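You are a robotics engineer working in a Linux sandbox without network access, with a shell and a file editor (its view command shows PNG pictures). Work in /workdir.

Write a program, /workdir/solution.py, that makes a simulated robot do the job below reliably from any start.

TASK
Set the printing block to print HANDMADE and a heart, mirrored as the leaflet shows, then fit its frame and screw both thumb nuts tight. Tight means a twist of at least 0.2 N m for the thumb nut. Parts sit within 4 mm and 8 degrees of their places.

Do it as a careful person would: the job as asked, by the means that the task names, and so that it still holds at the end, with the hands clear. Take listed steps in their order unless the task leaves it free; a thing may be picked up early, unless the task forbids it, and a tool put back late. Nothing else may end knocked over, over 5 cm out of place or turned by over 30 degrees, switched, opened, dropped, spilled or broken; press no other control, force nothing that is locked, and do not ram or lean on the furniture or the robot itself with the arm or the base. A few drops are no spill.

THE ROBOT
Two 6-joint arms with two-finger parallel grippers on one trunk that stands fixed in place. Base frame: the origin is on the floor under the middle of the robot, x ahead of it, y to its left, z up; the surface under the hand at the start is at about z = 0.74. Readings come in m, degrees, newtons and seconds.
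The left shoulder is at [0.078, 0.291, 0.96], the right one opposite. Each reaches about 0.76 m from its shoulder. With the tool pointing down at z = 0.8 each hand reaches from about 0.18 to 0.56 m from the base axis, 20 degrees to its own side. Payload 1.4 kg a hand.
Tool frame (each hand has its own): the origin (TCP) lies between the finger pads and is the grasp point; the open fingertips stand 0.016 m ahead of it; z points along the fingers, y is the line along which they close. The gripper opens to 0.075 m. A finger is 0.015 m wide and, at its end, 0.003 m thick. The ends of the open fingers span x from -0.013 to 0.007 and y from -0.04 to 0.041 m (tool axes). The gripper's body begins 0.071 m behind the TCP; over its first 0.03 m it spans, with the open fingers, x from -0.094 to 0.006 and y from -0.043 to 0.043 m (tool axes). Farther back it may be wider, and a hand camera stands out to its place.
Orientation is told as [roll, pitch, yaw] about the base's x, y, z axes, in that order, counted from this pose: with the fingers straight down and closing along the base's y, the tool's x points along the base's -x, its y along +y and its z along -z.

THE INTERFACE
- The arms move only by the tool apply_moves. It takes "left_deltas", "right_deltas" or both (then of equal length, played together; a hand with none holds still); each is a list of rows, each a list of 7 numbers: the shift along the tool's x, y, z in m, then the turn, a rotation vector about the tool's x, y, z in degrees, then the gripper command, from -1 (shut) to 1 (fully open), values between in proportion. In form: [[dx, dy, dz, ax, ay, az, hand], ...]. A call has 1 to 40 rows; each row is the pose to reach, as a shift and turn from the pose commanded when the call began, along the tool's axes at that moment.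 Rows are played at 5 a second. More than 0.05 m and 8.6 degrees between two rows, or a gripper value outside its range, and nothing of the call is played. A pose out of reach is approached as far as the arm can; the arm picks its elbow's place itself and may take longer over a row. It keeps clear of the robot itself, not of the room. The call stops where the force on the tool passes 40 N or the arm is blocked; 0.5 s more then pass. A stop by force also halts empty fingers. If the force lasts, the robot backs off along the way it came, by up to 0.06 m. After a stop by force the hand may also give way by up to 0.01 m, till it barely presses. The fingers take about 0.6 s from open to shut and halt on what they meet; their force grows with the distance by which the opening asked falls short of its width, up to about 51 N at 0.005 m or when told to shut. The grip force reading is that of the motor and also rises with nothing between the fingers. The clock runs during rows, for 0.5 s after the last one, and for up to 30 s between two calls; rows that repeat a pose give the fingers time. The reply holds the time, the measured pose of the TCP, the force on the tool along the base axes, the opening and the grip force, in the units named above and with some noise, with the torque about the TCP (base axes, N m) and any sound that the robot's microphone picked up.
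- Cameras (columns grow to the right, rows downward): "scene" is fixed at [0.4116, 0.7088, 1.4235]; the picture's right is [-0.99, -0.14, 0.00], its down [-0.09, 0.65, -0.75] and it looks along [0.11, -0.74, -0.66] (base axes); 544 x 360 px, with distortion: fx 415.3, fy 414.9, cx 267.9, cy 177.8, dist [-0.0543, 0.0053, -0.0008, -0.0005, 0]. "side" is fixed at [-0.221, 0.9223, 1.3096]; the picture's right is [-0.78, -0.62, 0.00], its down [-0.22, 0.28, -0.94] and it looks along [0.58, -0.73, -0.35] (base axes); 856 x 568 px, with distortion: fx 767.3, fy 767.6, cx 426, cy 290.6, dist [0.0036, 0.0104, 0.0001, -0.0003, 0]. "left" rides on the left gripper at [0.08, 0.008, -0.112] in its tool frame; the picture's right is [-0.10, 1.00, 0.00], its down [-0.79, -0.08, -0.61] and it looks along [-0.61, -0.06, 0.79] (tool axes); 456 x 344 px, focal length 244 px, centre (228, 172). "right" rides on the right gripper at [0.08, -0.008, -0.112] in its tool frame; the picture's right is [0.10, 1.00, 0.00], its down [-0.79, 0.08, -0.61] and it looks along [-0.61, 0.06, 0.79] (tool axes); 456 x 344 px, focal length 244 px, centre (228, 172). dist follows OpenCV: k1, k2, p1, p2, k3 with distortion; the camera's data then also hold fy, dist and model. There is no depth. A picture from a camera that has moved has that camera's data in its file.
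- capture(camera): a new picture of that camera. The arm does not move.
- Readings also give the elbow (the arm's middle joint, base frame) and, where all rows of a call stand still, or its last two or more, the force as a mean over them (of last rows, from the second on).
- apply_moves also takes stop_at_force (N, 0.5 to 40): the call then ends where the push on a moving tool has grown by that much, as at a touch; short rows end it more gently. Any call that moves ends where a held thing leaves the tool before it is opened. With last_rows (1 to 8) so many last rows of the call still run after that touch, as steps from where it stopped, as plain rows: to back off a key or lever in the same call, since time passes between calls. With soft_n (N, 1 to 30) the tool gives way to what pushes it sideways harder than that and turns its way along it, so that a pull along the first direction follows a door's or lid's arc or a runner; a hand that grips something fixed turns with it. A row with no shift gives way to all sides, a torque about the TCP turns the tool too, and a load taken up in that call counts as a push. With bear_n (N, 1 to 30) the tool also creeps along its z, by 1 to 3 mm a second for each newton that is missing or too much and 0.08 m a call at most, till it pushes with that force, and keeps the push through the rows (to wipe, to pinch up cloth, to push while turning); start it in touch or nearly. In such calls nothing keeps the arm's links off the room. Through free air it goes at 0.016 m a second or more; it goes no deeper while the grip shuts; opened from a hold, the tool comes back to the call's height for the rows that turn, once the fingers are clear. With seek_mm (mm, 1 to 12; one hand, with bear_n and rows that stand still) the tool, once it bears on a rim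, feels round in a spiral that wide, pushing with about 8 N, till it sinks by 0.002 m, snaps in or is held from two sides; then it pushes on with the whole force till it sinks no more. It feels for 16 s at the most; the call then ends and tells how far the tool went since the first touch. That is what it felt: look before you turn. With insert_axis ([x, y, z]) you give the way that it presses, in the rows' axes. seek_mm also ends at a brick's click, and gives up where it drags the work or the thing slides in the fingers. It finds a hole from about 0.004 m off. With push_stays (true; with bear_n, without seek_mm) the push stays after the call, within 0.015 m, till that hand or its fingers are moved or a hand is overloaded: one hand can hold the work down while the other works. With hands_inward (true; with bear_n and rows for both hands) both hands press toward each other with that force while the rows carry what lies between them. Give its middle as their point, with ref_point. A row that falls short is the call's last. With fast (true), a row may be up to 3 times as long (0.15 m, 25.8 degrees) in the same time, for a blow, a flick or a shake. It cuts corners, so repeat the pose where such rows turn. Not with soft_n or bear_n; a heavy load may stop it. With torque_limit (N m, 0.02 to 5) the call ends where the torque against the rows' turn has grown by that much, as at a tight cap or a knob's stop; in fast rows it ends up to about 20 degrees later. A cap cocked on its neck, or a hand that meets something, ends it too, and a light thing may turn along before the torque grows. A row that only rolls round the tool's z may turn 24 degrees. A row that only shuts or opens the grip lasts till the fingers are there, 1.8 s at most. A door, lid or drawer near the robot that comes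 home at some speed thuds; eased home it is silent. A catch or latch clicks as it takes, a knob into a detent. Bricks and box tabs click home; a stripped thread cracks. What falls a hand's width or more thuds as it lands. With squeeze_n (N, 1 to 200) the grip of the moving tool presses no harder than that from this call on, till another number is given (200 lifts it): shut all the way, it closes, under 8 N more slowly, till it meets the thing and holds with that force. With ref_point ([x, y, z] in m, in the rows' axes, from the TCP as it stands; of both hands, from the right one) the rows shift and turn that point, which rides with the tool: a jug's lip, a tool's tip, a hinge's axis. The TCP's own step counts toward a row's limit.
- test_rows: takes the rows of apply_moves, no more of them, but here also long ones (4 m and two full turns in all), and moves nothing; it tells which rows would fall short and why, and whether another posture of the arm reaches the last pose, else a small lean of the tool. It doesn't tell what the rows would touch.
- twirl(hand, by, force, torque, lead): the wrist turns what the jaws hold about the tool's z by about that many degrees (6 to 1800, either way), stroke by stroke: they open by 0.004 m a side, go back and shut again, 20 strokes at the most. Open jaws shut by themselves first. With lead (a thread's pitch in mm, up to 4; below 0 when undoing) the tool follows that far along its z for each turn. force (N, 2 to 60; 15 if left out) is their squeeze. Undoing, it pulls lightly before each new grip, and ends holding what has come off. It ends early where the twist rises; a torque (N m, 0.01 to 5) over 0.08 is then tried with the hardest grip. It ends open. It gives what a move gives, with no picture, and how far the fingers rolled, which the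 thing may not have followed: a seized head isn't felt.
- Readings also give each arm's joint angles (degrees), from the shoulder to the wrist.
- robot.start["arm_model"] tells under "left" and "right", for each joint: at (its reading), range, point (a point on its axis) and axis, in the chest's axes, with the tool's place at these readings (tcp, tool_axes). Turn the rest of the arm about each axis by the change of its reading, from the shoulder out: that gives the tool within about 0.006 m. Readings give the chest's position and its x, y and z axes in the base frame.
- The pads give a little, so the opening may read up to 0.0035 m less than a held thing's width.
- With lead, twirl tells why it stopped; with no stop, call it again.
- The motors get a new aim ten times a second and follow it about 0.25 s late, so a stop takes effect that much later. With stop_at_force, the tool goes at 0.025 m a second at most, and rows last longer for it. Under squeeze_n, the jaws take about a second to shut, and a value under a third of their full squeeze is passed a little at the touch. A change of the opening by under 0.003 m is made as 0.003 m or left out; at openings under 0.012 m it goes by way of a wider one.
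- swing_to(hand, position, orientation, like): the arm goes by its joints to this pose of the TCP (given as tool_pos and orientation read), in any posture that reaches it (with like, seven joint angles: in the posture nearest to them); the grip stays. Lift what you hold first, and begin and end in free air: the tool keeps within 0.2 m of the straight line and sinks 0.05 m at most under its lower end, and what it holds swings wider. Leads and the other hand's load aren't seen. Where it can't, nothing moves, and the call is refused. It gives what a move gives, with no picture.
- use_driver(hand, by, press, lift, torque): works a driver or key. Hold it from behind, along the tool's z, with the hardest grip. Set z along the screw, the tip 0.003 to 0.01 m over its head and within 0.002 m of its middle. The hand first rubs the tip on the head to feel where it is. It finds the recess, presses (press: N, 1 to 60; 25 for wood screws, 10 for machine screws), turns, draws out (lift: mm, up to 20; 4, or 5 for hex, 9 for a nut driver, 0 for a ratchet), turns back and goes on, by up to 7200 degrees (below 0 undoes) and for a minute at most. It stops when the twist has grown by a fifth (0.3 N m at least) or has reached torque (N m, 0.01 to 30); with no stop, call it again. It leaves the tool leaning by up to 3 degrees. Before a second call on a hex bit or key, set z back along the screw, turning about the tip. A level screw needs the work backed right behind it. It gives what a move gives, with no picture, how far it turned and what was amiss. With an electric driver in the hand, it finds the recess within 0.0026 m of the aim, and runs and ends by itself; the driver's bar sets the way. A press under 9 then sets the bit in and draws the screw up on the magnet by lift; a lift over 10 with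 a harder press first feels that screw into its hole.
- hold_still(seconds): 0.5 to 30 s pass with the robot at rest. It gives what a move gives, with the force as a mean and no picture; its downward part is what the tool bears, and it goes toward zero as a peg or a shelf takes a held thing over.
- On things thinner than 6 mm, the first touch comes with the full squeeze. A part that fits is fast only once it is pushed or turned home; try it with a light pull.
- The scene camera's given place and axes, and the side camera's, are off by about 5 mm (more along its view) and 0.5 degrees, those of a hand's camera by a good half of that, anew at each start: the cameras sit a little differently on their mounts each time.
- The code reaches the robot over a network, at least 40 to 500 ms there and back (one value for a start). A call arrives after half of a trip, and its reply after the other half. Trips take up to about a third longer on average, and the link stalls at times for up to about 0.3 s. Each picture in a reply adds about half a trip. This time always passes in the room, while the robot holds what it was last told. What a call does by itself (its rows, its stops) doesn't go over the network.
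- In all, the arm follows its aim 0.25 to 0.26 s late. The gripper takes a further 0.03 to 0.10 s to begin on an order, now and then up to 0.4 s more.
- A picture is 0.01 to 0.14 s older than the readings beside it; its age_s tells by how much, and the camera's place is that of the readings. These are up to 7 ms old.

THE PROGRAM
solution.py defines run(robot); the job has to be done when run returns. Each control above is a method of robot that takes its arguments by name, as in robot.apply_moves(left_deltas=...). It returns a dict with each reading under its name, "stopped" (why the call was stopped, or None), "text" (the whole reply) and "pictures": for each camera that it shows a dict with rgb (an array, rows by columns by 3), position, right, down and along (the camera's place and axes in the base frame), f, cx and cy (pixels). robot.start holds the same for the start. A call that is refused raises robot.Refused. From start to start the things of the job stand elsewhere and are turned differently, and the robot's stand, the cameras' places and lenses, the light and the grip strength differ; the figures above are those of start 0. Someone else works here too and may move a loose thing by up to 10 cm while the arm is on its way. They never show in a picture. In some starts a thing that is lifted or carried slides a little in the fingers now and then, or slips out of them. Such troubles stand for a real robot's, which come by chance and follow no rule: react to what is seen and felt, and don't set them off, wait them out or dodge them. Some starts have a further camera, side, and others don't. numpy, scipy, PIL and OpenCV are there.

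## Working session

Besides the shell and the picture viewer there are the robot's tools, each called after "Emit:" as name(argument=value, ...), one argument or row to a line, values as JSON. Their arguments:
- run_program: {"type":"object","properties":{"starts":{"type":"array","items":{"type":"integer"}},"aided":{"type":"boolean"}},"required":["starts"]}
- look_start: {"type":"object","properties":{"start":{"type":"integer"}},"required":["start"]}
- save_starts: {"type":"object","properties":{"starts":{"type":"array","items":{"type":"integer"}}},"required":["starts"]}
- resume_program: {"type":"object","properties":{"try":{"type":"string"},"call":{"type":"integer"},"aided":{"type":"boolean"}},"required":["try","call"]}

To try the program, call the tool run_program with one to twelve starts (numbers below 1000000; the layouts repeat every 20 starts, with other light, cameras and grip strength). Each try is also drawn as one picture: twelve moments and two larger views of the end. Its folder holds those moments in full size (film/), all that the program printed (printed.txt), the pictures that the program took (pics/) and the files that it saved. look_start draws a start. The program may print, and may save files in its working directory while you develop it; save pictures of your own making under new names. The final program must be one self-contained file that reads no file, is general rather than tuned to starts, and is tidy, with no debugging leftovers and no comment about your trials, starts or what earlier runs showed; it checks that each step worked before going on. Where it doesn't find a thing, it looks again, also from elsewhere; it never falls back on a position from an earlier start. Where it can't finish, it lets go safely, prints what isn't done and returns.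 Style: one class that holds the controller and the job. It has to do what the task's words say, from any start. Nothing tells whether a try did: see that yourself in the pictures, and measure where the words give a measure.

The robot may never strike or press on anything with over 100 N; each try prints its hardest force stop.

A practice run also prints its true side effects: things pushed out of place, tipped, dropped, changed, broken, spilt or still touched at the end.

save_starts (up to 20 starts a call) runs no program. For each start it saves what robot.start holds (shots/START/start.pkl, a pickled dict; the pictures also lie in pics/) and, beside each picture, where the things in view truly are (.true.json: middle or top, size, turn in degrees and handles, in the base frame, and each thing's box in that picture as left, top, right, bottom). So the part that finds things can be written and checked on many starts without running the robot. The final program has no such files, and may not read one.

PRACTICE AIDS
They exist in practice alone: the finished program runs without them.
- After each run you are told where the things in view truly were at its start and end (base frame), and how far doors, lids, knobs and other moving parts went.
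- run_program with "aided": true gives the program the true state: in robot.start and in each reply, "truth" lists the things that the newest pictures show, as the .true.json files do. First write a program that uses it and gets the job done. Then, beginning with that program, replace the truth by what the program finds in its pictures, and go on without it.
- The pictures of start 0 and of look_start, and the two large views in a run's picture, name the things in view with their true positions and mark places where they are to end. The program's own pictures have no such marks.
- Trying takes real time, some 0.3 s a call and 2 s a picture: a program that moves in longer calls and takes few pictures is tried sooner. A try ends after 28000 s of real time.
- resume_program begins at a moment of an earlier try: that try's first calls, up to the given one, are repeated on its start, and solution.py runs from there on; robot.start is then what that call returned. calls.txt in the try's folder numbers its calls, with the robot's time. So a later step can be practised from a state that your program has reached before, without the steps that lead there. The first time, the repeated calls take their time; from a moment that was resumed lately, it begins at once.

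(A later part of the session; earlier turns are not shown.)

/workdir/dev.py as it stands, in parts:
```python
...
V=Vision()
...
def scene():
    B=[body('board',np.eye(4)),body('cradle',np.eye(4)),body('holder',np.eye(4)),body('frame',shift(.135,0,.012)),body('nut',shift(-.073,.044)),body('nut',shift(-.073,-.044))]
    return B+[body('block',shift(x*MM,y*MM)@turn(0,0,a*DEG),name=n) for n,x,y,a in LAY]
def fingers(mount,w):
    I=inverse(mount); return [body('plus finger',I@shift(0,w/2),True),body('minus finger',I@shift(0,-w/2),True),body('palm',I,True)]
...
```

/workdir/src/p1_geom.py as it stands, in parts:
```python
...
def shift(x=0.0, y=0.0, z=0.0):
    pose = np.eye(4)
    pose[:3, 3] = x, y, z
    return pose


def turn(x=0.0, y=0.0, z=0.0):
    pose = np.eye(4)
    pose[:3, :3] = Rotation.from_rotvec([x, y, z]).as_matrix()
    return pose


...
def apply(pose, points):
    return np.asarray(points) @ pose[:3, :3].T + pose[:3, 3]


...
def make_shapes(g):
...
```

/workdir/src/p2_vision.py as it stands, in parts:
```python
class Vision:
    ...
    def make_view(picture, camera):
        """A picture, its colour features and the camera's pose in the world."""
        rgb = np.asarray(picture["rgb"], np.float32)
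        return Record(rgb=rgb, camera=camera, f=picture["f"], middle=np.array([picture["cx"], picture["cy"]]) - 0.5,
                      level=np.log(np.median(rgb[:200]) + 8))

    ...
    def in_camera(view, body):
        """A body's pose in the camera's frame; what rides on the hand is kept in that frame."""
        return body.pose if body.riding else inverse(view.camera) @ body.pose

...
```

View /workdir/tmp/a.png

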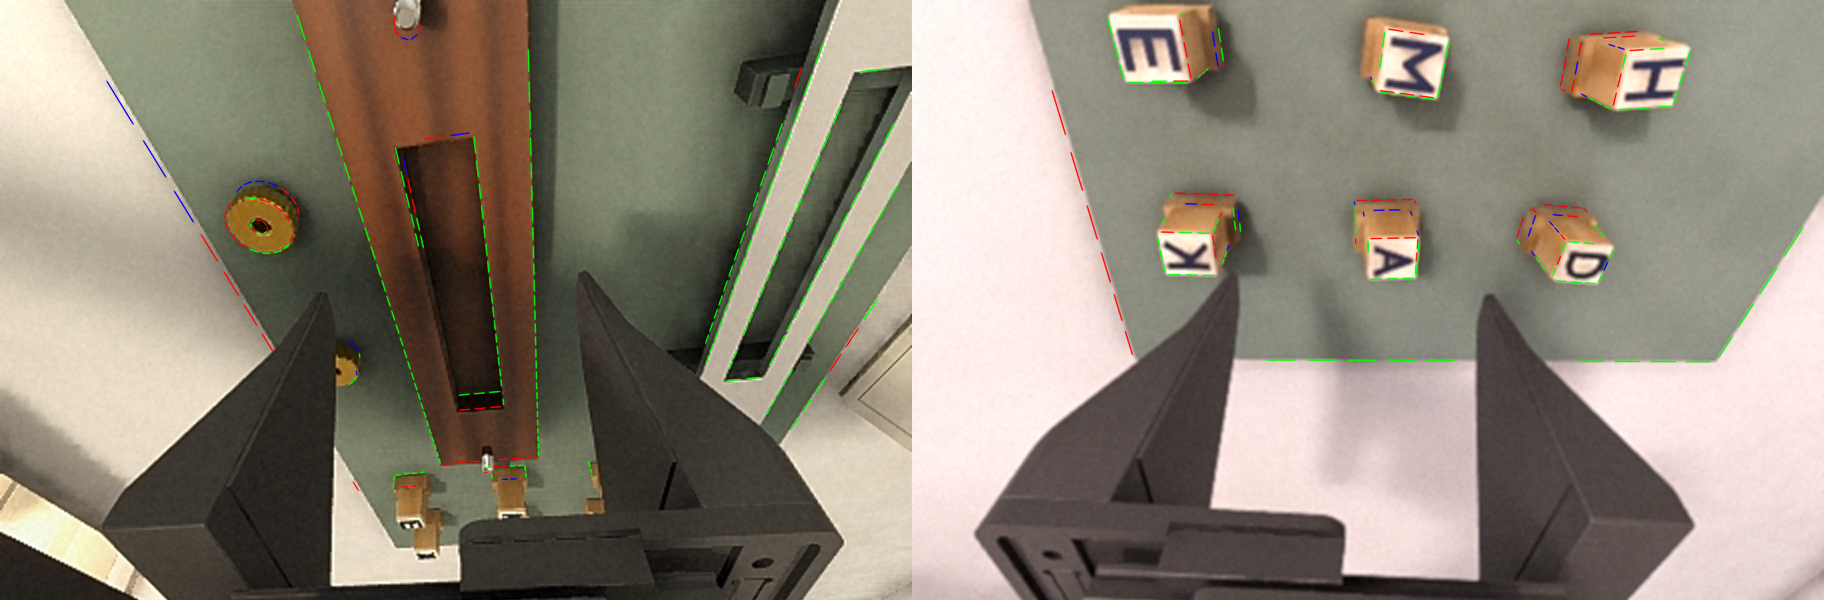

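```bash
cd /workdir; cat > t2.py <<'E'
exec(open('dev.py').read())
R=pickle.load(open('tmp/fit1.pkl','rb'))
R=[r for k,r in enumerate(R) if r['good']>0.5 and (not r['e']['tag'].startswith('st') or k%8==0)]
G.update(ty=110,oy=110)
B0=scene(); keys=list(G); nb=len(B0); NP=len(keys)+3*nb+1
off=np.zeros((nb,3)); G0=dict(G); bias=0
for it,rad in enumerate([6,5,4,3,3,2,2]):
    SH=make_shapes(G); SHAPES.update(SH)
    dP={}
    for k in keys:
        g=dict(G); g[k]+=1e-3; S2=make_shapes(g)
        dP[k]={n:(S2[n].pieces-SH[n].pieces).mean(1)/1e-3 for n in SH}
    N=np.zeros((NP,NP)); b=np.zeros(NP); st=[]; mats=[]
    for r in R:
        e=r['e']; v=V.make_view(e['pic'],r['cam']); B=scene()
        for x,o in zip(B,off): x.pose=x.pose@shift(o[0]*MM,o[1]*MM)@turn(0,0,o[2]*DEG)
        if r['run'].endswith('0') and r['i']>=196: B[4].pose=shift(0,0,-1)
        B+=fingers(r['mount'],e['r'][e['h']+'_opening'])
        E,cov=V.fit(v,B,[.01,.01,.01,.05,.05,.05],{},radii=(rad+1,rad)); r['cam']=v.camera; r['cov']=cov
        J=np.zeros((len(E.owner),NP))
        for n in np.unique(E.owner):
            m=E.owner==n; pose=V.in_camera(v,B[n]); pt=apply(pose,E.point[m]); way=E.normal[m]
            pull=(np.c_[way,-np.sum(way*pt[:,:2],1)/pt[:,2]]*v.f/pt[:,2:])@pose[:3,:3]
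            for j,k in enumerate(keys): J[m,j]=np.sum(pull*dP[k][B[n].kind][E.number[m]],1)
            c=len(keys)+3*n; J[m,c:c+2]=pull[:,:2]*MM; J[m,c+2]=np.cross(E.point[m],pull)[:,2]*DEG
        lum=lambda s: np.log(cv2.remap(v.rgb,*(E.middle+(E.offset+s)[:,None]*E.normal).astype(np.float32).T[:,None],cv2.INTER_LINEAR)[0].mean(1)+8)
        J[:,-1]=np.tanh(lum(2)-lum(-2))
        w=E.weight; C=E.rows; A=C.T@(C*w[:,None])+np.eye(6)*1e2; X=C.T@(J*w[:,None])
        N+=J.T@(J*w[:,None])-X.T@np.linalg.solve(A,X); b+=J.T@(w*E.misfit)-X.T@np.linalg.solve(A,C.T@(w*E.misfit))
        r['good']=(E.found&(abs(E.misfit)<0.7)).mean(); st.append(r['good']); mats.append(np.c_[np.sort(E.sides,1),E.found,E.misfit*np.sign(E.sides[:,1]-E.sides[:,0]+0.1)])
    sg=np.r_[[0.05 if k in('hy','bz') else 5 for k in keys],np.tile([0.3,0.3,0.3],nb),1]; sg[len(keys):len(keys)+9]=[1,1,.01,.01,.01,.01,.001,.001,.001]
    x0=np.r_[[G[k]-G0[k] for k in keys],off.ravel(),0]
    d=np.linalg.solve(N+np.diag(1/sg**2),b-x0/sg**2)
    for k,x in zip(keys,d): G[k]+=x
    off+=d[len(keys):-1].reshape(-1,3)
    print(it,np.mean(st).round(3),d[-1].round(2),{k:round(float(x),2) for k,x in G.items()} if it>4 else '')
print(off.T)
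M=np.vstack(mats)
for a,c in np.unique(M[:,:2],axis=0):
    m=(M[:,0]==a)&(M[:,1]==c); f=m&(M[:,2]>0)
    if m.sum()>100: print(int(a),int(c),m.sum(),'found %.2f med %.2f mad %.2f'%(f.sum()/m.sum(),np.median(M[f,3]),1.48*np.median(abs(M[f,3]-np.median(M[f,3])))))
pickle.dump(R,open('tmp/fit2.pkl','wb')); pickle.dump(G,open('tmp/G.pkl','wb'))
E
time python3 t2.py
```

```text
0 0.707 -0.34 
1 0.835 -0.31 
2 0.847 -0.28 
3 0.846 -0.25 
4 0.843 -0.24 
5 0.84 -0.22 {'hx': 29.86, 'hy': 127.85, 'hz': 23.4, 'sx': 12.58, 'sy': 72.87, 'sz': 11.15, 'ty': 110.08, 'tr': 2.03, 'tz': 38.64, 'fx': 11.93, 'fy': 7.68, 'fz': 11.19, 'mx': 8.87, 'my': 7.77, 'mz': 33.05, 'px': 8.57, 'py': 7.56, 'pz': 33.08, 'ax': 21.84, 'ay': 125.99, 'az': 5.27, 'wx': 9.81, 'wy': 73.53, 'oy': 110.1, 'orr': 3.61, 'nr': 12.06, 'nz': 11.26, 'nh': 3.69, 'b0': -103.68, 'b1': 193.2, 'by': 318.65, 'bz': 8.0}
6 0.837 -0.22 {'hx': 29.86, 'hy': 127.85, 'hz': 23.4, 'sx': 12.58, 'sy': 72.87, 'sz': 11.15, 'ty': 110.07, 'tr': 2.02, 'tz': 38.66, 'fx': 11.93, 'fy': 7.67, 'fz': 11.21, 'mx': 8.87, 'my': 7.77, 'mz': 33.12, 'px': 8.55, 'py': 7.55, 'pz': 33.12, 'ax': 21.84, 'ay': 125.99, 'az': 5.27, 'wx': 9.81, 'wy': 73.53, 'oy': 110.11, 'orr': 3.61, 'nr': 12.03, 'nz': 11.31, 'nh': 3.72, 'b0': -103.68, 'b1': 193.2, 'by': 318.66, 'bz': 8.0}
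[[-0.02  0.   -0.    0.04 -0.06 -0.12  0.14  0.11  0.07 -0.16  0.03 -0.07  0.23 -0.02 -0.14  0.24  0.07 -0.08]
 [-0.05  0.    0.    0.01 -0.09 -0.05 -0.22 -0.16  0.16  0.34 -0.39 -0.35  0.13 -0.1   0.07  0.24  0.34  0.29]
 [-0.01  0.    0.   -0.    0.   -0.    0.13 -0.08  0.06 -0.06  0.12  0.11 -0.05  0.04 -0.09 -0.06 -0.03  0.14]]
0 1 1736 found 1.00 med 0.05 mad 0.11
0 5 156 found 0.12 med -0.17 mad 0.34
1 2 3547 found 0.97 med -0.02 mad 0.17
1 3 2848 found 0.97 med 0.02 mad 0.32
1 4 2327 found 0.92 med -0.13 mad 0.18
1 5 2959 found 0.97 med -0.20 mad 0.22
1 6 1278 found 0.74 med -0.05 mad 0.41
2 2 3349 found 0.97 med -0.07 mad 0.26
2 7 299 found 0.87 med -0.15 mad 0.26
3 3 1214 found 0.69 med 0.08 mad 0.40
3 4 1724 found 0.91 med -0.53 mad 0.72
5 5 2395 found 0.99 med 0.05 mad 0.18
5 10 385 found 0.96 med 0.32 mad 0.24
5 11 250 found 0.86 med 0.28 mad 0.29
6 6 325 found 1.00 med 0.76 mad 0.34
6 10 538 found 0.58 med 0.38 mad 0.39
real	0m32.515s
user	1m2.089s
sys	0m0.852s
```

```bash
cd /workdir && ls -la . src tmp runs && cat kin.py exlib.py
```

```text
.:
total 80
drwxr-xr-x  8 agent agent 4096 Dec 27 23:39 .
drwxr-xr-x 22 root  root  4096 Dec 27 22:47 ..
-rw-r--r--  1 agent agent  462 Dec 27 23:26 crop.py
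-rw-r--r--  1 agent agent 1820 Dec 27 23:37 dev.py
-rw-r--r--  1 agent agent 2302 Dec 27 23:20 ex2.py
-rw-r--r--  1 agent agent 1564 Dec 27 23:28 ex3.py
-rw-r--r--  1 agent agent 2202 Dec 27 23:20 exlib.py
-rw-r--r--  1 agent agent 1914 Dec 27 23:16 kin.py
-rw-r--r--  1 agent agent  521 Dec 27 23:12 mont.py
drwxr-xr-x  2 agent agent 4096 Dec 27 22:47 pics
drwxr-xr-x  7 agent agent 4096 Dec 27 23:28 runs
drwxr-xr-x 22 agent agent 4096 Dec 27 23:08 shots
-rw-r--r--  1 agent agent 5680 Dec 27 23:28 solution.py
drwxr-xr-x  2 agent agent 4096 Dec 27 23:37 src
drwxr-xr-x  3 agent agent 4096 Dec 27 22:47 start0
-rw-r--r--  1 agent agent 1173 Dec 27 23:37 t1.py
-rw-r--r--  1 agent agent 2791 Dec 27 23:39 t2.py
drwxr-xr-x  2 agent agent 4096 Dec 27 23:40 tmp

runs:
total 28
drwxr-xr-x 7 agent agent 4096 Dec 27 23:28 .
drwxr-xr-x 8 agent agent 4096 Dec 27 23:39 ..
drwxr-xr-x 4 agent agent 4096 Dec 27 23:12 002_start0
drwxr-xr-x 3 agent agent 4096 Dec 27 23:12 003_start4
drwxr-xr-x 4 agent agent 4096 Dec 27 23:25 004_start0
drwxr-xr-x 4 agent agent 4096 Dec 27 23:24 004_start8
drwxr-xr-x 4 agent agent 4096 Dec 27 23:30 005_start8

src:
total 32
drwxr-xr-x 2 agent agent  4096 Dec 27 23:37 .
drwxr-xr-x 8 agent agent  4096 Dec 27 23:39 ..
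-rw-r--r-- 1 agent agent   645 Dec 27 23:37 p0_head.py
-rw-r--r-- 1 agent agent  6498 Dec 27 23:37 p1_geom.py
-rw-r--r-- 1 agent agent 11871 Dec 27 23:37 p2_vision.py

tmp:
total 120268
drwxr-xr-x 2 agent agent     4096 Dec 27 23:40 .
drwxr-xr-x 8 agent agent     4096 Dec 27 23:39 ..
-rw-r--r-- 1 agent agent      871 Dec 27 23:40 G.pkl
-rw-r--r-- 1 agent agent  1347977 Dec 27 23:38 a.png
-rw-r--r-- 1 agent agent  4384357 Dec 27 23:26 b.png
-rw-r--r-- 1 agent agent  1655553 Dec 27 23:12 c.png
-rw-r--r-- 1 agent agent 70766443 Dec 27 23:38 fit1.pkl
-rw-r--r-- 1 agent agent 44972137 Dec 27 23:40 fit2.pkl
import numpy as np, pickle
from scipy.spatial.transform import Rotation as Rot
R0=np.diag([-1.,1,-1])
def ori(o): return Rot.from_euler('xyz',o,degrees=True).as_matrix()@R0
def rv(v): return Rot.from_rotvec(v).as_matrix()
def logR(R): return Rot.from_matrix(R).as_rotvec()
def rod(a,t):
    K=np.array([[0,-a[2],a[1]],[a[2],0,-a[0]],[-a[1],a[0],0]])
    return np.eye(3)+np.sin(t)*K+(1-np.cos(t))*K@K
class Arm:
    def __init__(s,st,h):
        m=st['arm_model'][h]; u=[0,1,3,4,5,6]
        s.at=np.radians(np.array(m['at'])[u]); s.rng=np.radians(np.array(m['range'])[u])
        c=np.array(st['chest position'])
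        s.pt=np.array(m['point'])[u]+c; s.ax=np.array(m['axis'])[u]; s.ax/=np.linalg.norm(s.ax,axis=1)[:,None]
        s.p=np.array(m['tcp'])+c; s.R=Rot.from_matrix(np.array(m['tool_axes']).T).as_matrix()
    def fk(s,q,jac=False):
        R=np.eye(3); t=np.zeros(3); A=[];P=[]
        for i in range(6):
            A.append(R@s.ax[i]); P.append(R@s.pt[i]+t)
            Q=rod(s.ax[i],q[i]-s.at[i]); t=t+R@(s.pt[i]-Q@s.pt[i]); R=R@Q
        p=R@s.p+t; R=R@s.R
        if not jac: return p,R
        A=np.array(A);P=np.array(P)
        return p,R,np.vstack([np.cross(A,p-P).T,A.T])
    def ik(s,p,R,q=None):
        if q is None:
            az=np.arctan2(p[1]-s.pt[0][1],p[0]-s.pt[0][0])*s.ax[0][2]
            q=np.radians([0,45,75,55,90,0.]); q[0]=az
            _,Rq=s.fk(q); d=Rq.T@R; q[5]=np.arctan2(d[1,0],d[0,0])*np.sign(s.ax[5]@s.R[:,2])
        q=q.copy()
        for it in range(60):
            pp,RR,J=s.fk(q,True); e=np.r_[p-pp,logR(R@RR.T)*0.2]; J=J*np.array([1,1,1,.2,.2,.2])[:,None]
            if np.linalg.norm(e)<1e-6: break
            dq=np.linalg.solve(J.T@J+1e-5*np.eye(6),J.T@e); dq*=min(1,0.3/np.abs(dq).max()); q+=dq
            q[2]=max(q[2],np.radians(-10))
        return q,np.linalg.norm(e)
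    def margin(s,q): return np.degrees(np.minimum(q-s.rng[:,0],s.rng[:,1]-q))
def tool(psi,lean=0,out=0):
    return rv(np.radians([0,-out,0]))@ori([0,0,psi])@rv(np.radians([0,lean,0]))
U=[0,1,3,4,5,6]
class Ex:
    def __init__(s,robot):
        s.r=robot; st=robot.start; s.st=st; s.last=st
        s.A={h:Arm(st,h) for h in('left','right')}
        s.cmd={h:(np.array(st[h+'_tool_pos']),ori(st[h+'_orientation'])) for h in s.A}
        s.g={h:1. for h in s.A}; s.log=[]
    def q(s,h): return np.radians(np.array(s.last[h+'_joint angles'])[U])
    def qc(s,h): return s.A[h].ik(*s.cmd[h],s.q(h))[0]
    def play(s,h,poses,g=None,tag='',**kw):
        if g is not None: s.g[h]=g
        p0,Ra=s.cmd[h]
        rows=[[float(v) for v in np.r_[Ra.T@(p-p0),np.degrees(logR(Ra.T@R)),s.g[h]]] for p,R in poses]
        r=s.r.apply_moves(**{h+'_deltas':rows},**kw); s.cmd[h]=poses[-1]; s.last=r
        if r['stopped'] or 'reach' in r['text']: print(tag,'!!',r['stopped'],[l for l in r['text'].split('\n') if ':' not in l[:24] or 'reach' in l])
        s.log.append(dict(kind='move',h=h,tag=tag,cmd=s.cmd[h],r=r)); return r
    def goq(s,h,q,hold=1,**kw):
        q0=s.qc(h); A=s.A[h]; d=np.linalg.norm(A.fk(q)[0]-s.cmd[h][0])
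        n=int(max(d/0.025,np.degrees(np.abs(q-q0)).sum()/7)+1)
        P=[A.fk(q0+(q-q0)*k/n) for k in range(1,n+1)]
        P+= [P[-1]]*hold
        while len(P)>20: s.play(h,P[:18],**kw); P=P[18:]
        return s.play(h,P,**kw)
    def go(s,h,p,R,hold=1,step=0.025,**kw):
        p=np.array(p,float); p0,Ra=s.cmd[h]; w=logR(R@Ra.T)
        n=int(max(np.linalg.norm(p-p0)/step,np.degrees(np.linalg.norm(w))/8)+1)
        P=[(p0+(p-p0)*k/n,rv(w*k/n)@Ra) for k in range(1,n+1)]+[(p,R)]*hold
        while len(P)>40: s.play(h,P[:38],**kw); P=P[38:]
        return s.play(h,P,**kw)
    def goj(s,h,p,R,**kw):
        q,e=s.A[h].ik(np.array(p,float),R)
        if e>1e-4 or s.A[h].margin(q).min()<1: print('unreachable',p,np.degrees(q).round()); return None
        return s.goq(h,q,**kw)
    def cap(s,c,tag=''):
        r=s.r.capture(camera=c); s.log.append(dict(kind='pic',h=c,tag=tag,pic=r['pictures'][c],truth=r.get('truth'),r=s.last,cmd=s.cmd.get(c))); return r['pictures'][c]
    def save(s): pickle.dump(dict(log=s.log,start=s.st),open('log.pkl','wb'))
```

```bash
cd /workdir && cat src/p0_head.py src/p1_geom.py src/p2_vision.py
```

```text
"""Sets the printing block: nine type blocks, the locking frame and two thumb nuts.

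The hand cameras are fitted to an edge model of the kit in every picture, so that each
grip and each insertion is aimed from what is seen and not from the arm's own readings.
Poses are 4x4 matrices. The world frame lies on the top of the project board, under the
holder's place, with x away from the robot and y to its left.
"""
from types import SimpleNamespace as Record

import cv2
import numpy as np
from scipy.ndimage import gaussian_filter1d
from scipy.spatial import ConvexHull
from scipy.spatial.transform import Rotation

MM = 0.001
DEG = np.pi / 180

# Materials and how they look: log brightness, log(red / green), log(green / blue).
TABLE, BOARD, WALNUT, BEECH, PAD, METAL, BRASS, STEEL, FINGER, RIM, HOLE, CRADLE = range(12)
LOOKS = np.array([[0.6, 0.07, 0.06], [0.0, -0.08, 0.13], [-0.3, 0.55, 0.33], [0.15, 0.35, 0.58],
                  [0.6, 0.08, 0.13], [0.55, 0.03, 0.03], [0.3, 0.27, 1.1], [0.3, 0.08, 0.05],
                  [-0.8, 0.06, 0.05], [0.3, 0.22, 0.35], [-1.0, 0.1, 0.2], [-0.7, -0.05, 0.1]])

G = dict(hx=30, hy=128, hz=22, sx=12.5, sy=73, sz=12, ty=108, tr=3, tz=39,
         fx=12, fy=8, fz=10, mx=9, my=7.8, mz=33, px=8.7, py=7.5, pz=35,
         ax=22, ay=126, az=6, wx=9.5, wy=73, oy=108, orr=3.3, nr=12.3, nz=12, nh=3,
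         b0=-105, b1=195, by=320, bz=8)


def shift(x=0.0, y=0.0, z=0.0):
    pose = np.eye(4)
    pose[:3, 3] = x, y, z
    return pose


def turn(x=0.0, y=0.0, z=0.0):
    pose = np.eye(4)
    pose[:3, :3] = Rotation.from_rotvec([x, y, z]).as_matrix()
    return pose


def inverse(pose):
    result = np.eye(4)
    result[:3, :3] = pose[:3, :3].T
    result[:3, 3] = -pose[:3, :3].T @ pose[:3, 3]
    return result


def to_pose(twist):
    """The pose for a shift and a rotation vector, given as six numbers."""
    return shift(*twist[:3]) @ turn(*twist[3:])


def to_twist(pose):
    return np.r_[pose[:3, 3], Rotation.from_matrix(pose[:3, :3]).as_rotvec()]


def apply(pose, points):
    return np.asarray(points) @ pose[:3, :3].T + pose[:3, 3]


def yaw_of(pose):
    return np.arctan2(pose[1, 0] - pose[0, 1], pose[0, 0] + pose[1, 1])


def wrap(angle):
    return (angle + np.pi) % (2 * np.pi) - np.pi


def box(x0, x1, y0, y1, z0, z1):
    return np.array([[x, y, z] for x in (x0, x1) for y in (y0, y1) for z in (z0, z1)], float)


def ring(x, y, radius, z, count=16):
    angles = np.arange(count) * 2 * np.pi / count
    return np.c_[x + radius * np.cos(angles), y + radius * np.sin(angles), np.full(count, z)]


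def drum(x, y, radius, z0, z1):
    return np.vstack([ring(x, y, radius, z0), ring(x, y, radius, z1)])


def oblong(half_x, half_y, z, x=0.0):
    return np.array([[x - half_x, -half_y, z], [x + half_x, -half_y, z],
                     [x + half_x, half_y, z], [x - half_x, half_y, z]], float)


def loop(points):
    return list(zip(points, np.roll(points, -1, axis=0)))


def circle(x, y, radius, z, count=16):
    return loop(ring(x, y, radius / np.cos(np.pi / count), z, count))


def posts(half_x, half_y, z0, z1):
    return list(zip(oblong(half_x, half_y, z0), oblong(half_x, half_y, z1)))


def walls(outer_x, outer_y, inner_x, inner_y, z0, z1):
    return [box(-outer_x, -inner_x, -outer_y, outer_y, z0, z1), box(inner_x, outer_x, -outer_y, outer_y, z0, z1),
            box(-outer_x, outer_x, -outer_y, -inner_y, z0, z1), box(-outer_x, outer_x, inner_y, outer_y, z0, z1)]


def make_shape(solids, edges=(), piece=8.0):
    """A rigid shape from convex solids (corners in mm, side material, top material) and its edges."""
    parts, faces = [], {}
    for corners, side, top in solids:
        planes = np.unique(ConvexHull(corners * MM).equations.round(7), axis=0)
        material = np.where(planes[:, 2] > 0.99, top, side)
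        flat = len(planes) == 6 and side != PAD
        keys = [(stuff, *plane.round(5)) if flat else (stuff, side != PAD and plane[2] > 0.99)
                for stuff, plane in zip(material, planes)]
        parts.append((planes, material, np.array([faces.setdefault(key, len(faces)) for key in keys])))
    pieces = []
    for start, end in edges:
        cuts = np.linspace(start, end, max(1, round(np.linalg.norm(end - start) / piece)) + 1)
        pieces += zip(cuts[:-1], cuts[1:])
    corners = np.vstack([solid[0] for solid in solids]) * MM
    low, high = corners.min(0), corners.max(0)
    return Record(parts=parts, pieces=np.array(pieces).reshape(-1, 2, 3) * MM, corners=corners,
                  middle=(low + high) / 2, radius=np.linalg.norm(high - low) / 2)


def make_shapes(g):
    g = Record(**g)
    bx, bc = (g.b1 - g.b0) / 2, (g.b1 + g.b0) / 2
    shapes = {}
    shapes["board"] = make_shape([(box(g.b0, g.b1, -g.by, g.by, -g.bz, 0), RIM, BOARD)], loop(oblong(bx, g.by, 0, bc)), 20)
    shapes["cradle"] = make_shape([(box(103, 167, y - 5, y + 5, 0, 11.9), CRADLE, CRADLE) for y in (-70, 70)])
    shapes["holder"] = make_shape(
        [(b, WALNUT, WALNUT) for b in walls(g.hx, g.hy, g.sx, g.sy, 0, g.hz) + [box(-g.hx, g.hx, -g.hy, g.hy, 0, g.sz)]]
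        + [(drum(0, y, g.tr, g.hz, g.tz), STEEL, STEEL) for y in (-g.ty, g.ty)],
        loop(oblong(g.hx, g.hy, g.hz)) + loop(oblong(g.hx, g.hy, 0)) + posts(g.hx, g.hy, 0, g.hz)
        + loop(oblong(g.sx, g.sy, g.hz)) + loop(oblong(g.sx, g.sy, g.sz))
        + circle(0, g.ty, g.tr, g.tz, 8) + circle(0, -g.ty, g.tr, g.tz, 8), 8.3)
    shapes["block"] = make_shape(
        [(box(-g.fx, g.fx, -g.fy, g.fy, 0, g.fz), BEECH, BEECH), (box(-g.mx, g.mx, -g.my, g.my, g.fz, g.mz), BEECH, BEECH),
         (box(-g.px, g.px, -g.py, g.py, g.mz, g.pz), PAD, PAD)],
        loop(oblong(g.fx, g.fy, 0)) + loop(oblong(g.fx, g.fy, g.fz)) + posts(g.fx, g.fy, 0, g.fz)
        + posts(g.mx, g.my, g.fz, g.mz) + loop(oblong(g.px, g.py, g.mz)) + loop(oblong(g.px, g.py, g.pz)), 5.7)
    shapes["frame"] = make_shape(
        [(b, METAL, METAL) for b in walls(g.ax, g.ay, g.wx, g.wy, 0, g.az)]
        + [(drum(0, y, g.orr, g.az - 1, g.az + 0.01), HOLE, HOLE) for y in (-g.oy, g.oy)],
        loop(oblong(g.ax, g.ay, g.az)) + loop(oblong(g.ax, g.ay, 0)) + loop(oblong(g.wx, g.wy, g.az))
        + circle(0, g.oy, g.orr, g.az, 8) + circle(0, -g.oy, g.orr, g.az, 8), 8.3)
    shapes["nut"] = make_shape(
        [(drum(0, 0, g.nr, 0, g.nz), BRASS, BRASS), (drum(0, 0, g.nh, g.nz - 1, g.nz + 0.01), HOLE, HOLE)],
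        circle(0, 0, g.nr, g.nz) + circle(0, 0, g.nr, 0) + circle(0, 0, g.nh, g.nz, 8))
    tip = np.array([[5.5, 0, 14], [5.5, 2.2, 14], [1, 0, 16], [1, 2, 16], [-5, 0, 11.5], [-5, 2, 11.5],
                    [-29, 0, -16], [-29, 3, -16], [6.3, 0, -16], [6.3, 7.2, -16]])
    root = np.array([[-29, 0, -16], [-29, 3, -16], [6.3, 0, -16], [6.3, 7.2, -16], [6.3, 21.7, -52], [6.3, 25, -62],
                     [6.3, 25, -72], [6.3, 0, -72], [-80, 0, -72], [-80, 22, -72]])
    for name, side in (("plus finger", 1), ("minus finger", -1)):
        shapes[name] = make_shape([(part * [1, side, 1], FINGER, FINGER) for part in (tip, root)])
    shapes["palm"] = make_shape([(box(-94, 8, -64, 64, -110, -60), FINGER, FINGER)])
    return shapes


SHAPES = make_shapes(G)
class Vision:
    # ------------------------------------------------------------------ fitting the model to a picture

    @staticmethod
    def make_view(picture, camera):
        """A picture, its colour features and the camera's pose in the world."""
        rgb = np.asarray(picture["rgb"], np.float32)
        return Record(rgb=rgb, camera=camera, f=picture["f"], middle=np.array([picture["cx"], picture["cy"]]) - 0.5,
                      level=np.log(np.median(rgb[:200]) + 8))

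    @staticmethod
    def features(rgb):
        logs = np.log(np.maximum(rgb, 0) + 8)
        return np.stack([logs.mean(-1), logs[..., 0] - logs[..., 1], logs[..., 1] - logs[..., 2]], -1)

    @staticmethod
    def project(view, local):
        """Pixels of points that are given in the camera's frame."""
        return view.f * local[..., :2] / np.maximum(local[..., 2:], 1e-4) + view.middle

    @staticmethod
    def rays(view, pixels):
        return np.concatenate([(pixels - view.middle) / view.f, np.ones_like(pixels[..., :1])], -1)

    @staticmethod
    def in_camera(view, body):
        """A body's pose in the camera's frame; what rides on the hand is kept in that frame."""
        return body.pose if body.riding else inverse(view.camera) @ body.pose

    def cast(self, view, bodies, pixels):
        """What the model shows at these pixels: body index (-1: none), face, material and depth."""
        rays = self.rays(view, pixels.reshape(-1, 2))
        units = rays / np.linalg.norm(rays, axis=1, keepdims=True)
        index, face = np.full(len(rays), -1), np.zeros(len(rays), int)
        material, depth = np.full(len(rays), TABLE), np.full(len(rays), np.inf)
        for number, body in enumerate(bodies):
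            pose, shape = self.in_camera(view, body), SHAPES[body.kind]
            middle = apply(pose, shape.middle)
            near = np.flatnonzero(middle @ middle - np.maximum(units @ middle, 0) ** 2 < shape.radius ** 2)
            if not len(near):
                continue
            origin, local = inverse(pose)[:3, 3], rays[near] @ pose[:3, :3]
            for planes, stuff, names in shape.parts:
                slope = local @ planes[:, :3].T
                slope[np.abs(slope) < 1e-12] = 1e-12
                reach = -(planes[:, :3] @ origin + planes[:, 3]) / slope
                entries = np.where(slope < 0, reach, -np.inf)
                entry, which = entries.max(1), entries.argmax(1)
                hit = (entry <= np.where(slope > 0, reach, np.inf).min(1)) & (entry > 0) & (entry < depth[near])
                rows = near[hit]
                index[rows], face[rows] = number, names[which[hit]]
                material[rows], depth[rows] = stuff[which[hit]], entry[hit]
        return [a.reshape(pixels.shape[:-1]) for a in (index, face, material, depth)]

    def visible_edges(self, view, bodies, clear=2.2):
        """The edge pieces that the model shows with plain faces on both sides."""
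        owner = np.concatenate([np.full(len(SHAPES[b.kind].pieces), n) for n, b in enumerate(bodies)])
        number = np.concatenate([np.arange(len(SHAPES[b.kind].pieces)) for b in bodies])
        own = np.concatenate([SHAPES[b.kind].pieces for b in bodies])
        local = np.concatenate([apply(self.in_camera(view, b), SHAPES[b.kind].pieces) for b in bodies])
        ends = self.project(view, local)
        length = np.linalg.norm(ends[:, 1] - ends[:, 0], axis=1)
        size = np.array(view.rgb.shape[1::-1])
        keep = (local[..., 2].min(1) > 0.02) & (length > 1.5) & np.all((ends > 4) & (ends < size - 5), axis=(1, 2))
        owner, number, own, local, ends, length = (a[keep] for a in (owner, number, own, local, ends, length))
        middle, along = self.project(view, local.mean(1)), ends[:, 1] - ends[:, 0]
        normal = np.c_[-along[:, 1], along[:, 0]] / length[:, None]
        probes = (middle[:, None, None] + np.array([-0.3, 0.3])[:, None, None] * along[:, None, None]
                  + np.array([-clear, -0.7, 0.7, clear])[:, None] * normal[:, None, None])
        index, face, material, depth = self.cast(view, bodies, probes)
        name = index * 100 + face
        keep = np.all(name[..., :2] == name[:, :1, :1], axis=(1, 2)) & np.all(name[..., 2:] == name[:, :1, 2:3], axis=(1, 2))
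        keep &= name[:, 0, 1] != name[:, 0, 2]
        gap = depth[:, :, 1:3].mean(1) - local[..., 2].mean(1)[:, None]
        keep &= np.any((index[:, 0, 1:3] == owner[:, None]) & (np.abs(gap) < 0.004), axis=1) & (gap.min(1) > -0.004)
        wide = middle[:, None] + 5 * np.array([[1, 0], [-1, 0], [0, 1], [0, -1]])
        by_finger = np.any(self.cast(view, [b for b in bodies if b.riding and not len(SHAPES[b.kind].pieces)], wide)[0] >= 0, axis=1)
        keep &= ~by_finger | np.array([b.riding for b in bodies])[owner]
        return Record(owner=owner[keep], number=number[keep], point=own.mean(1)[keep], middle=middle[keep], along=along[keep],
                      normal=normal[keep], length=length[keep], sides=material[keep, 0, 1:3])

    def find_edges(self, view, edges, radius):
        """Searches across each piece for its step in colour; adds the offset found and its spread."""
        across = np.arange(-radius - 3, radius + 3.01, 0.5)
        grid = (edges.middle[:, None, None] + across[:, None, None] * edges.normal[:, None, None]
                + np.linspace(-0.4, 0.4, 5)[:, None] * edges.along[:, None, None]).astype(np.float32)
        flat = grid.reshape(len(grid), -1, 2)
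        profile = cv2.remap(view.rgb, flat[..., 0], flat[..., 1], cv2.INTER_CUBIC, borderMode=cv2.BORDER_REPLICATE)
        profile = profile.reshape(*grid.shape[:3], 3).mean(2)
        slope = gaussian_filter1d(self.features(profile), 1.5, axis=1, order=1) * 2
        weights = np.array([0.35, 1.0, 0.8])
        wanted = (LOOKS[edges.sides[:, 1]] - LOOKS[edges.sides[:, 0]]) * weights
        contrast = np.linalg.norm(wanted, axis=1)
        score = np.einsum("nmc,nc->nm", slope * weights, wanted) / np.maximum(contrast, 1e-6)[:, None]
        plain = contrast < 1e-6
        score[plain] = 0.35 * np.abs(slope[plain, :, 0])
        peak = (score >= np.roll(score, 1, 1)) & (score > np.roll(score, -1, 1)) & (np.abs(across) <= radius)
        best = np.argmax(np.where(peak, score * np.exp(-0.7 * (across / radius) ** 2), -1), axis=1).clip(6, len(across) - 7)
        rows = np.arange(len(best))
        strength = np.where(peak[rows, best], score[rows, best], 0)
        gradient = gaussian_filter1d(profile, 1.2, axis=1, order=1) * 2
        step = profile[rows, best + 4] - profile[rows, best - 4]
        height = np.linalg.norm(step, axis=1) + 1e-6
        rise = np.einsum("nmc,nc->nm", gradient, step / height[:, None])
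        near = best[:, None] + np.arange(-3, 4)
        top = near[rows, np.argmax(rise[rows[:, None], near], axis=1)]
        before, at, after = (rise[rows, top + k] for k in (-1, 0, 1))
        bend = np.minimum(before - 2 * at + after, -1e-6)
        edges.offset = across[top] + 0.25 * np.clip((before - after) / bend, -1, 1)
        edges.found = (strength > np.where(plain, 0.02, 0.12 * contrast)) & (at >= np.maximum(before, after)) & (height > 8)
        edges.spread = np.sqrt((0.2 ** 2 + (8 / height) ** 2) * np.maximum(1, 8 / edges.length))
        edges.plain = plain

    def fit(self, view, bodies, camera_spread, free, radii=(8, 5, 3, 2)):
        """Fits the camera and the free bodies (index: six spreads in their own axes) to the picture.

        Returns the edges with their misfit, and the covariance of camera and free bodies."""
        slots = {n: 6 + 6 * k for k, n in enumerate(free)}
        spreads = [camera_spread] + list(free.values())
        prior = np.zeros((6 * len(spreads),) * 2)
        for k, spread in enumerate(spreads):
            prior[6 * k:6 * k + 6, 6 * k:6 * k + 6] = np.linalg.inv(spread) if np.ndim(spread) == 2 else np.diag(1 / (np.square(spread) + 1e-14))
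        starts = [view.camera] + [bodies[n].pose for n in free]
        state, normal = np.zeros(len(prior)), prior
        for radius in radii:
            edges = self.visible_edges(view, bodies)
            edges.misfit = edges.found = np.zeros(len(edges.owner), bool)
            if not len(edges.owner):
                break
            self.find_edges(view, edges, radius)
            seen = edges.middle + edges.offset[:, None] * edges.normal
            for tolerance in (radius / 2, radius / 3, radius / 5, radius / 8):
                rows, local = np.zeros((len(seen), len(prior))), np.zeros((len(seen), 3))
                for n in np.unique(edges.owner):
                    mine, pose = edges.owner == n, self.in_camera(view, bodies[n])
                    point = local[mine] = apply(pose, edges.point[mine])
                    way = edges.normal[mine]
                    pull = np.c_[way, -np.sum(way * point[:, :2], 1) / point[:, 2]] * view.f / point[:, 2:]
                    if not bodies[n].riding:
                        rows[mine, :6] = -np.c_[pull, np.cross(point, pull)]
                    if n in slots:
                        pull = pull @ pose[:3, :3]
                        rows[mine, slots[n]:slots[n] + 6] = np.c_[pull, np.cross(edges.point[mine], pull)]
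                edges.misfit = np.sum((seen - self.project(view, local)) * edges.normal, 1)
                scale = np.hypot(tolerance, 1.5 * edges.spread)
                edges.weight = edges.found / (edges.spread ** 2 + (tolerance / 2) ** 2) / (1 + (edges.misfit / scale) ** 2) ** 2 / 3
                normal = rows.T @ (rows * edges.weight[:, None]) + prior
                state += np.linalg.solve(normal, rows.T @ (edges.weight * edges.misfit) - prior @ state)
                view.camera = starts[0] @ to_pose(state[:6])
                for n, start in zip(free, starts[1:]):
                    bodies[n].pose = start @ to_pose(state[slots[n]:slots[n] + 6])
                edges.rows = rows
        return edges, np.linalg.inv(normal)

    def material_scores(self, view):
        """For each material, how well each pixel's colour agrees with it (0 to 1)."""
        looks = self.features(cv2.GaussianBlur(view.rgb, (0, 0), 1.0))
        green = looks[..., 1] < np.percentile(looks[..., 1], 10) + 0.03
        looks -= np.median(looks[green], axis=0) - LOOKS[BOARD]
        widths = np.array([0.6, 0.05, 0.07]) + np.abs(LOOKS - LOOKS[BOARD]) * [0, 0.25, 0.3]
        scores = np.exp(-0.5 * np.sum(((looks[:, :, None] - LOOKS) / widths) ** 2, -1))
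        return scores

    def align_roughly(self, view, bodies, span=8 * DEG):
        """Turns the camera so that the model's colours cover the picture's."""
        height, width = view.rgb.shape[:2]
        pixels = np.stack(np.meshgrid(np.arange(-40.0, width + 40, 5), np.arange(-40.0, height, 5)), -1).reshape(-1, 2)
        material = self.cast(view, [b for b in bodies if not b.riding], pixels)[2]
        every = np.stack(np.meshgrid(np.arange(0.0, width, 4), np.arange(0.0, height, 4)), -1)
        open_air = cv2.resize((self.cast(view, [b for b in bodies if b.riding], every)[0] < 0).astype(np.float32), (width, height))
        scores = self.material_scores(view)
        scores -= scores[open_air > 0.5].mean(0)
        scores *= open_air[..., None]
        rays, best, step = self.rays(view, pixels), np.zeros(3), span / 3
        steps = np.stack(np.meshgrid(*[np.arange(-3, 4)] * 3), -1).reshape(-1, 3)
        for blur in (4, 2, 1):
            soft = np.pad(cv2.GaussianBlur(scores, (0, 0), blur), ((1, 1), (1, 1), (0, 0)))
            tries = best + steps * step
            spots = self.project(view, rays @ Rotation.from_rotvec(tries).as_matrix()).round().astype(int) + 1
            total = soft[spots[..., 1].clip(0, height + 1), spots[..., 0].clip(0, width + 1), material].sum(1)
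            best, step = tries[np.argmax(total)], step / 3
        view.camera = view.camera @ turn(*best)
```

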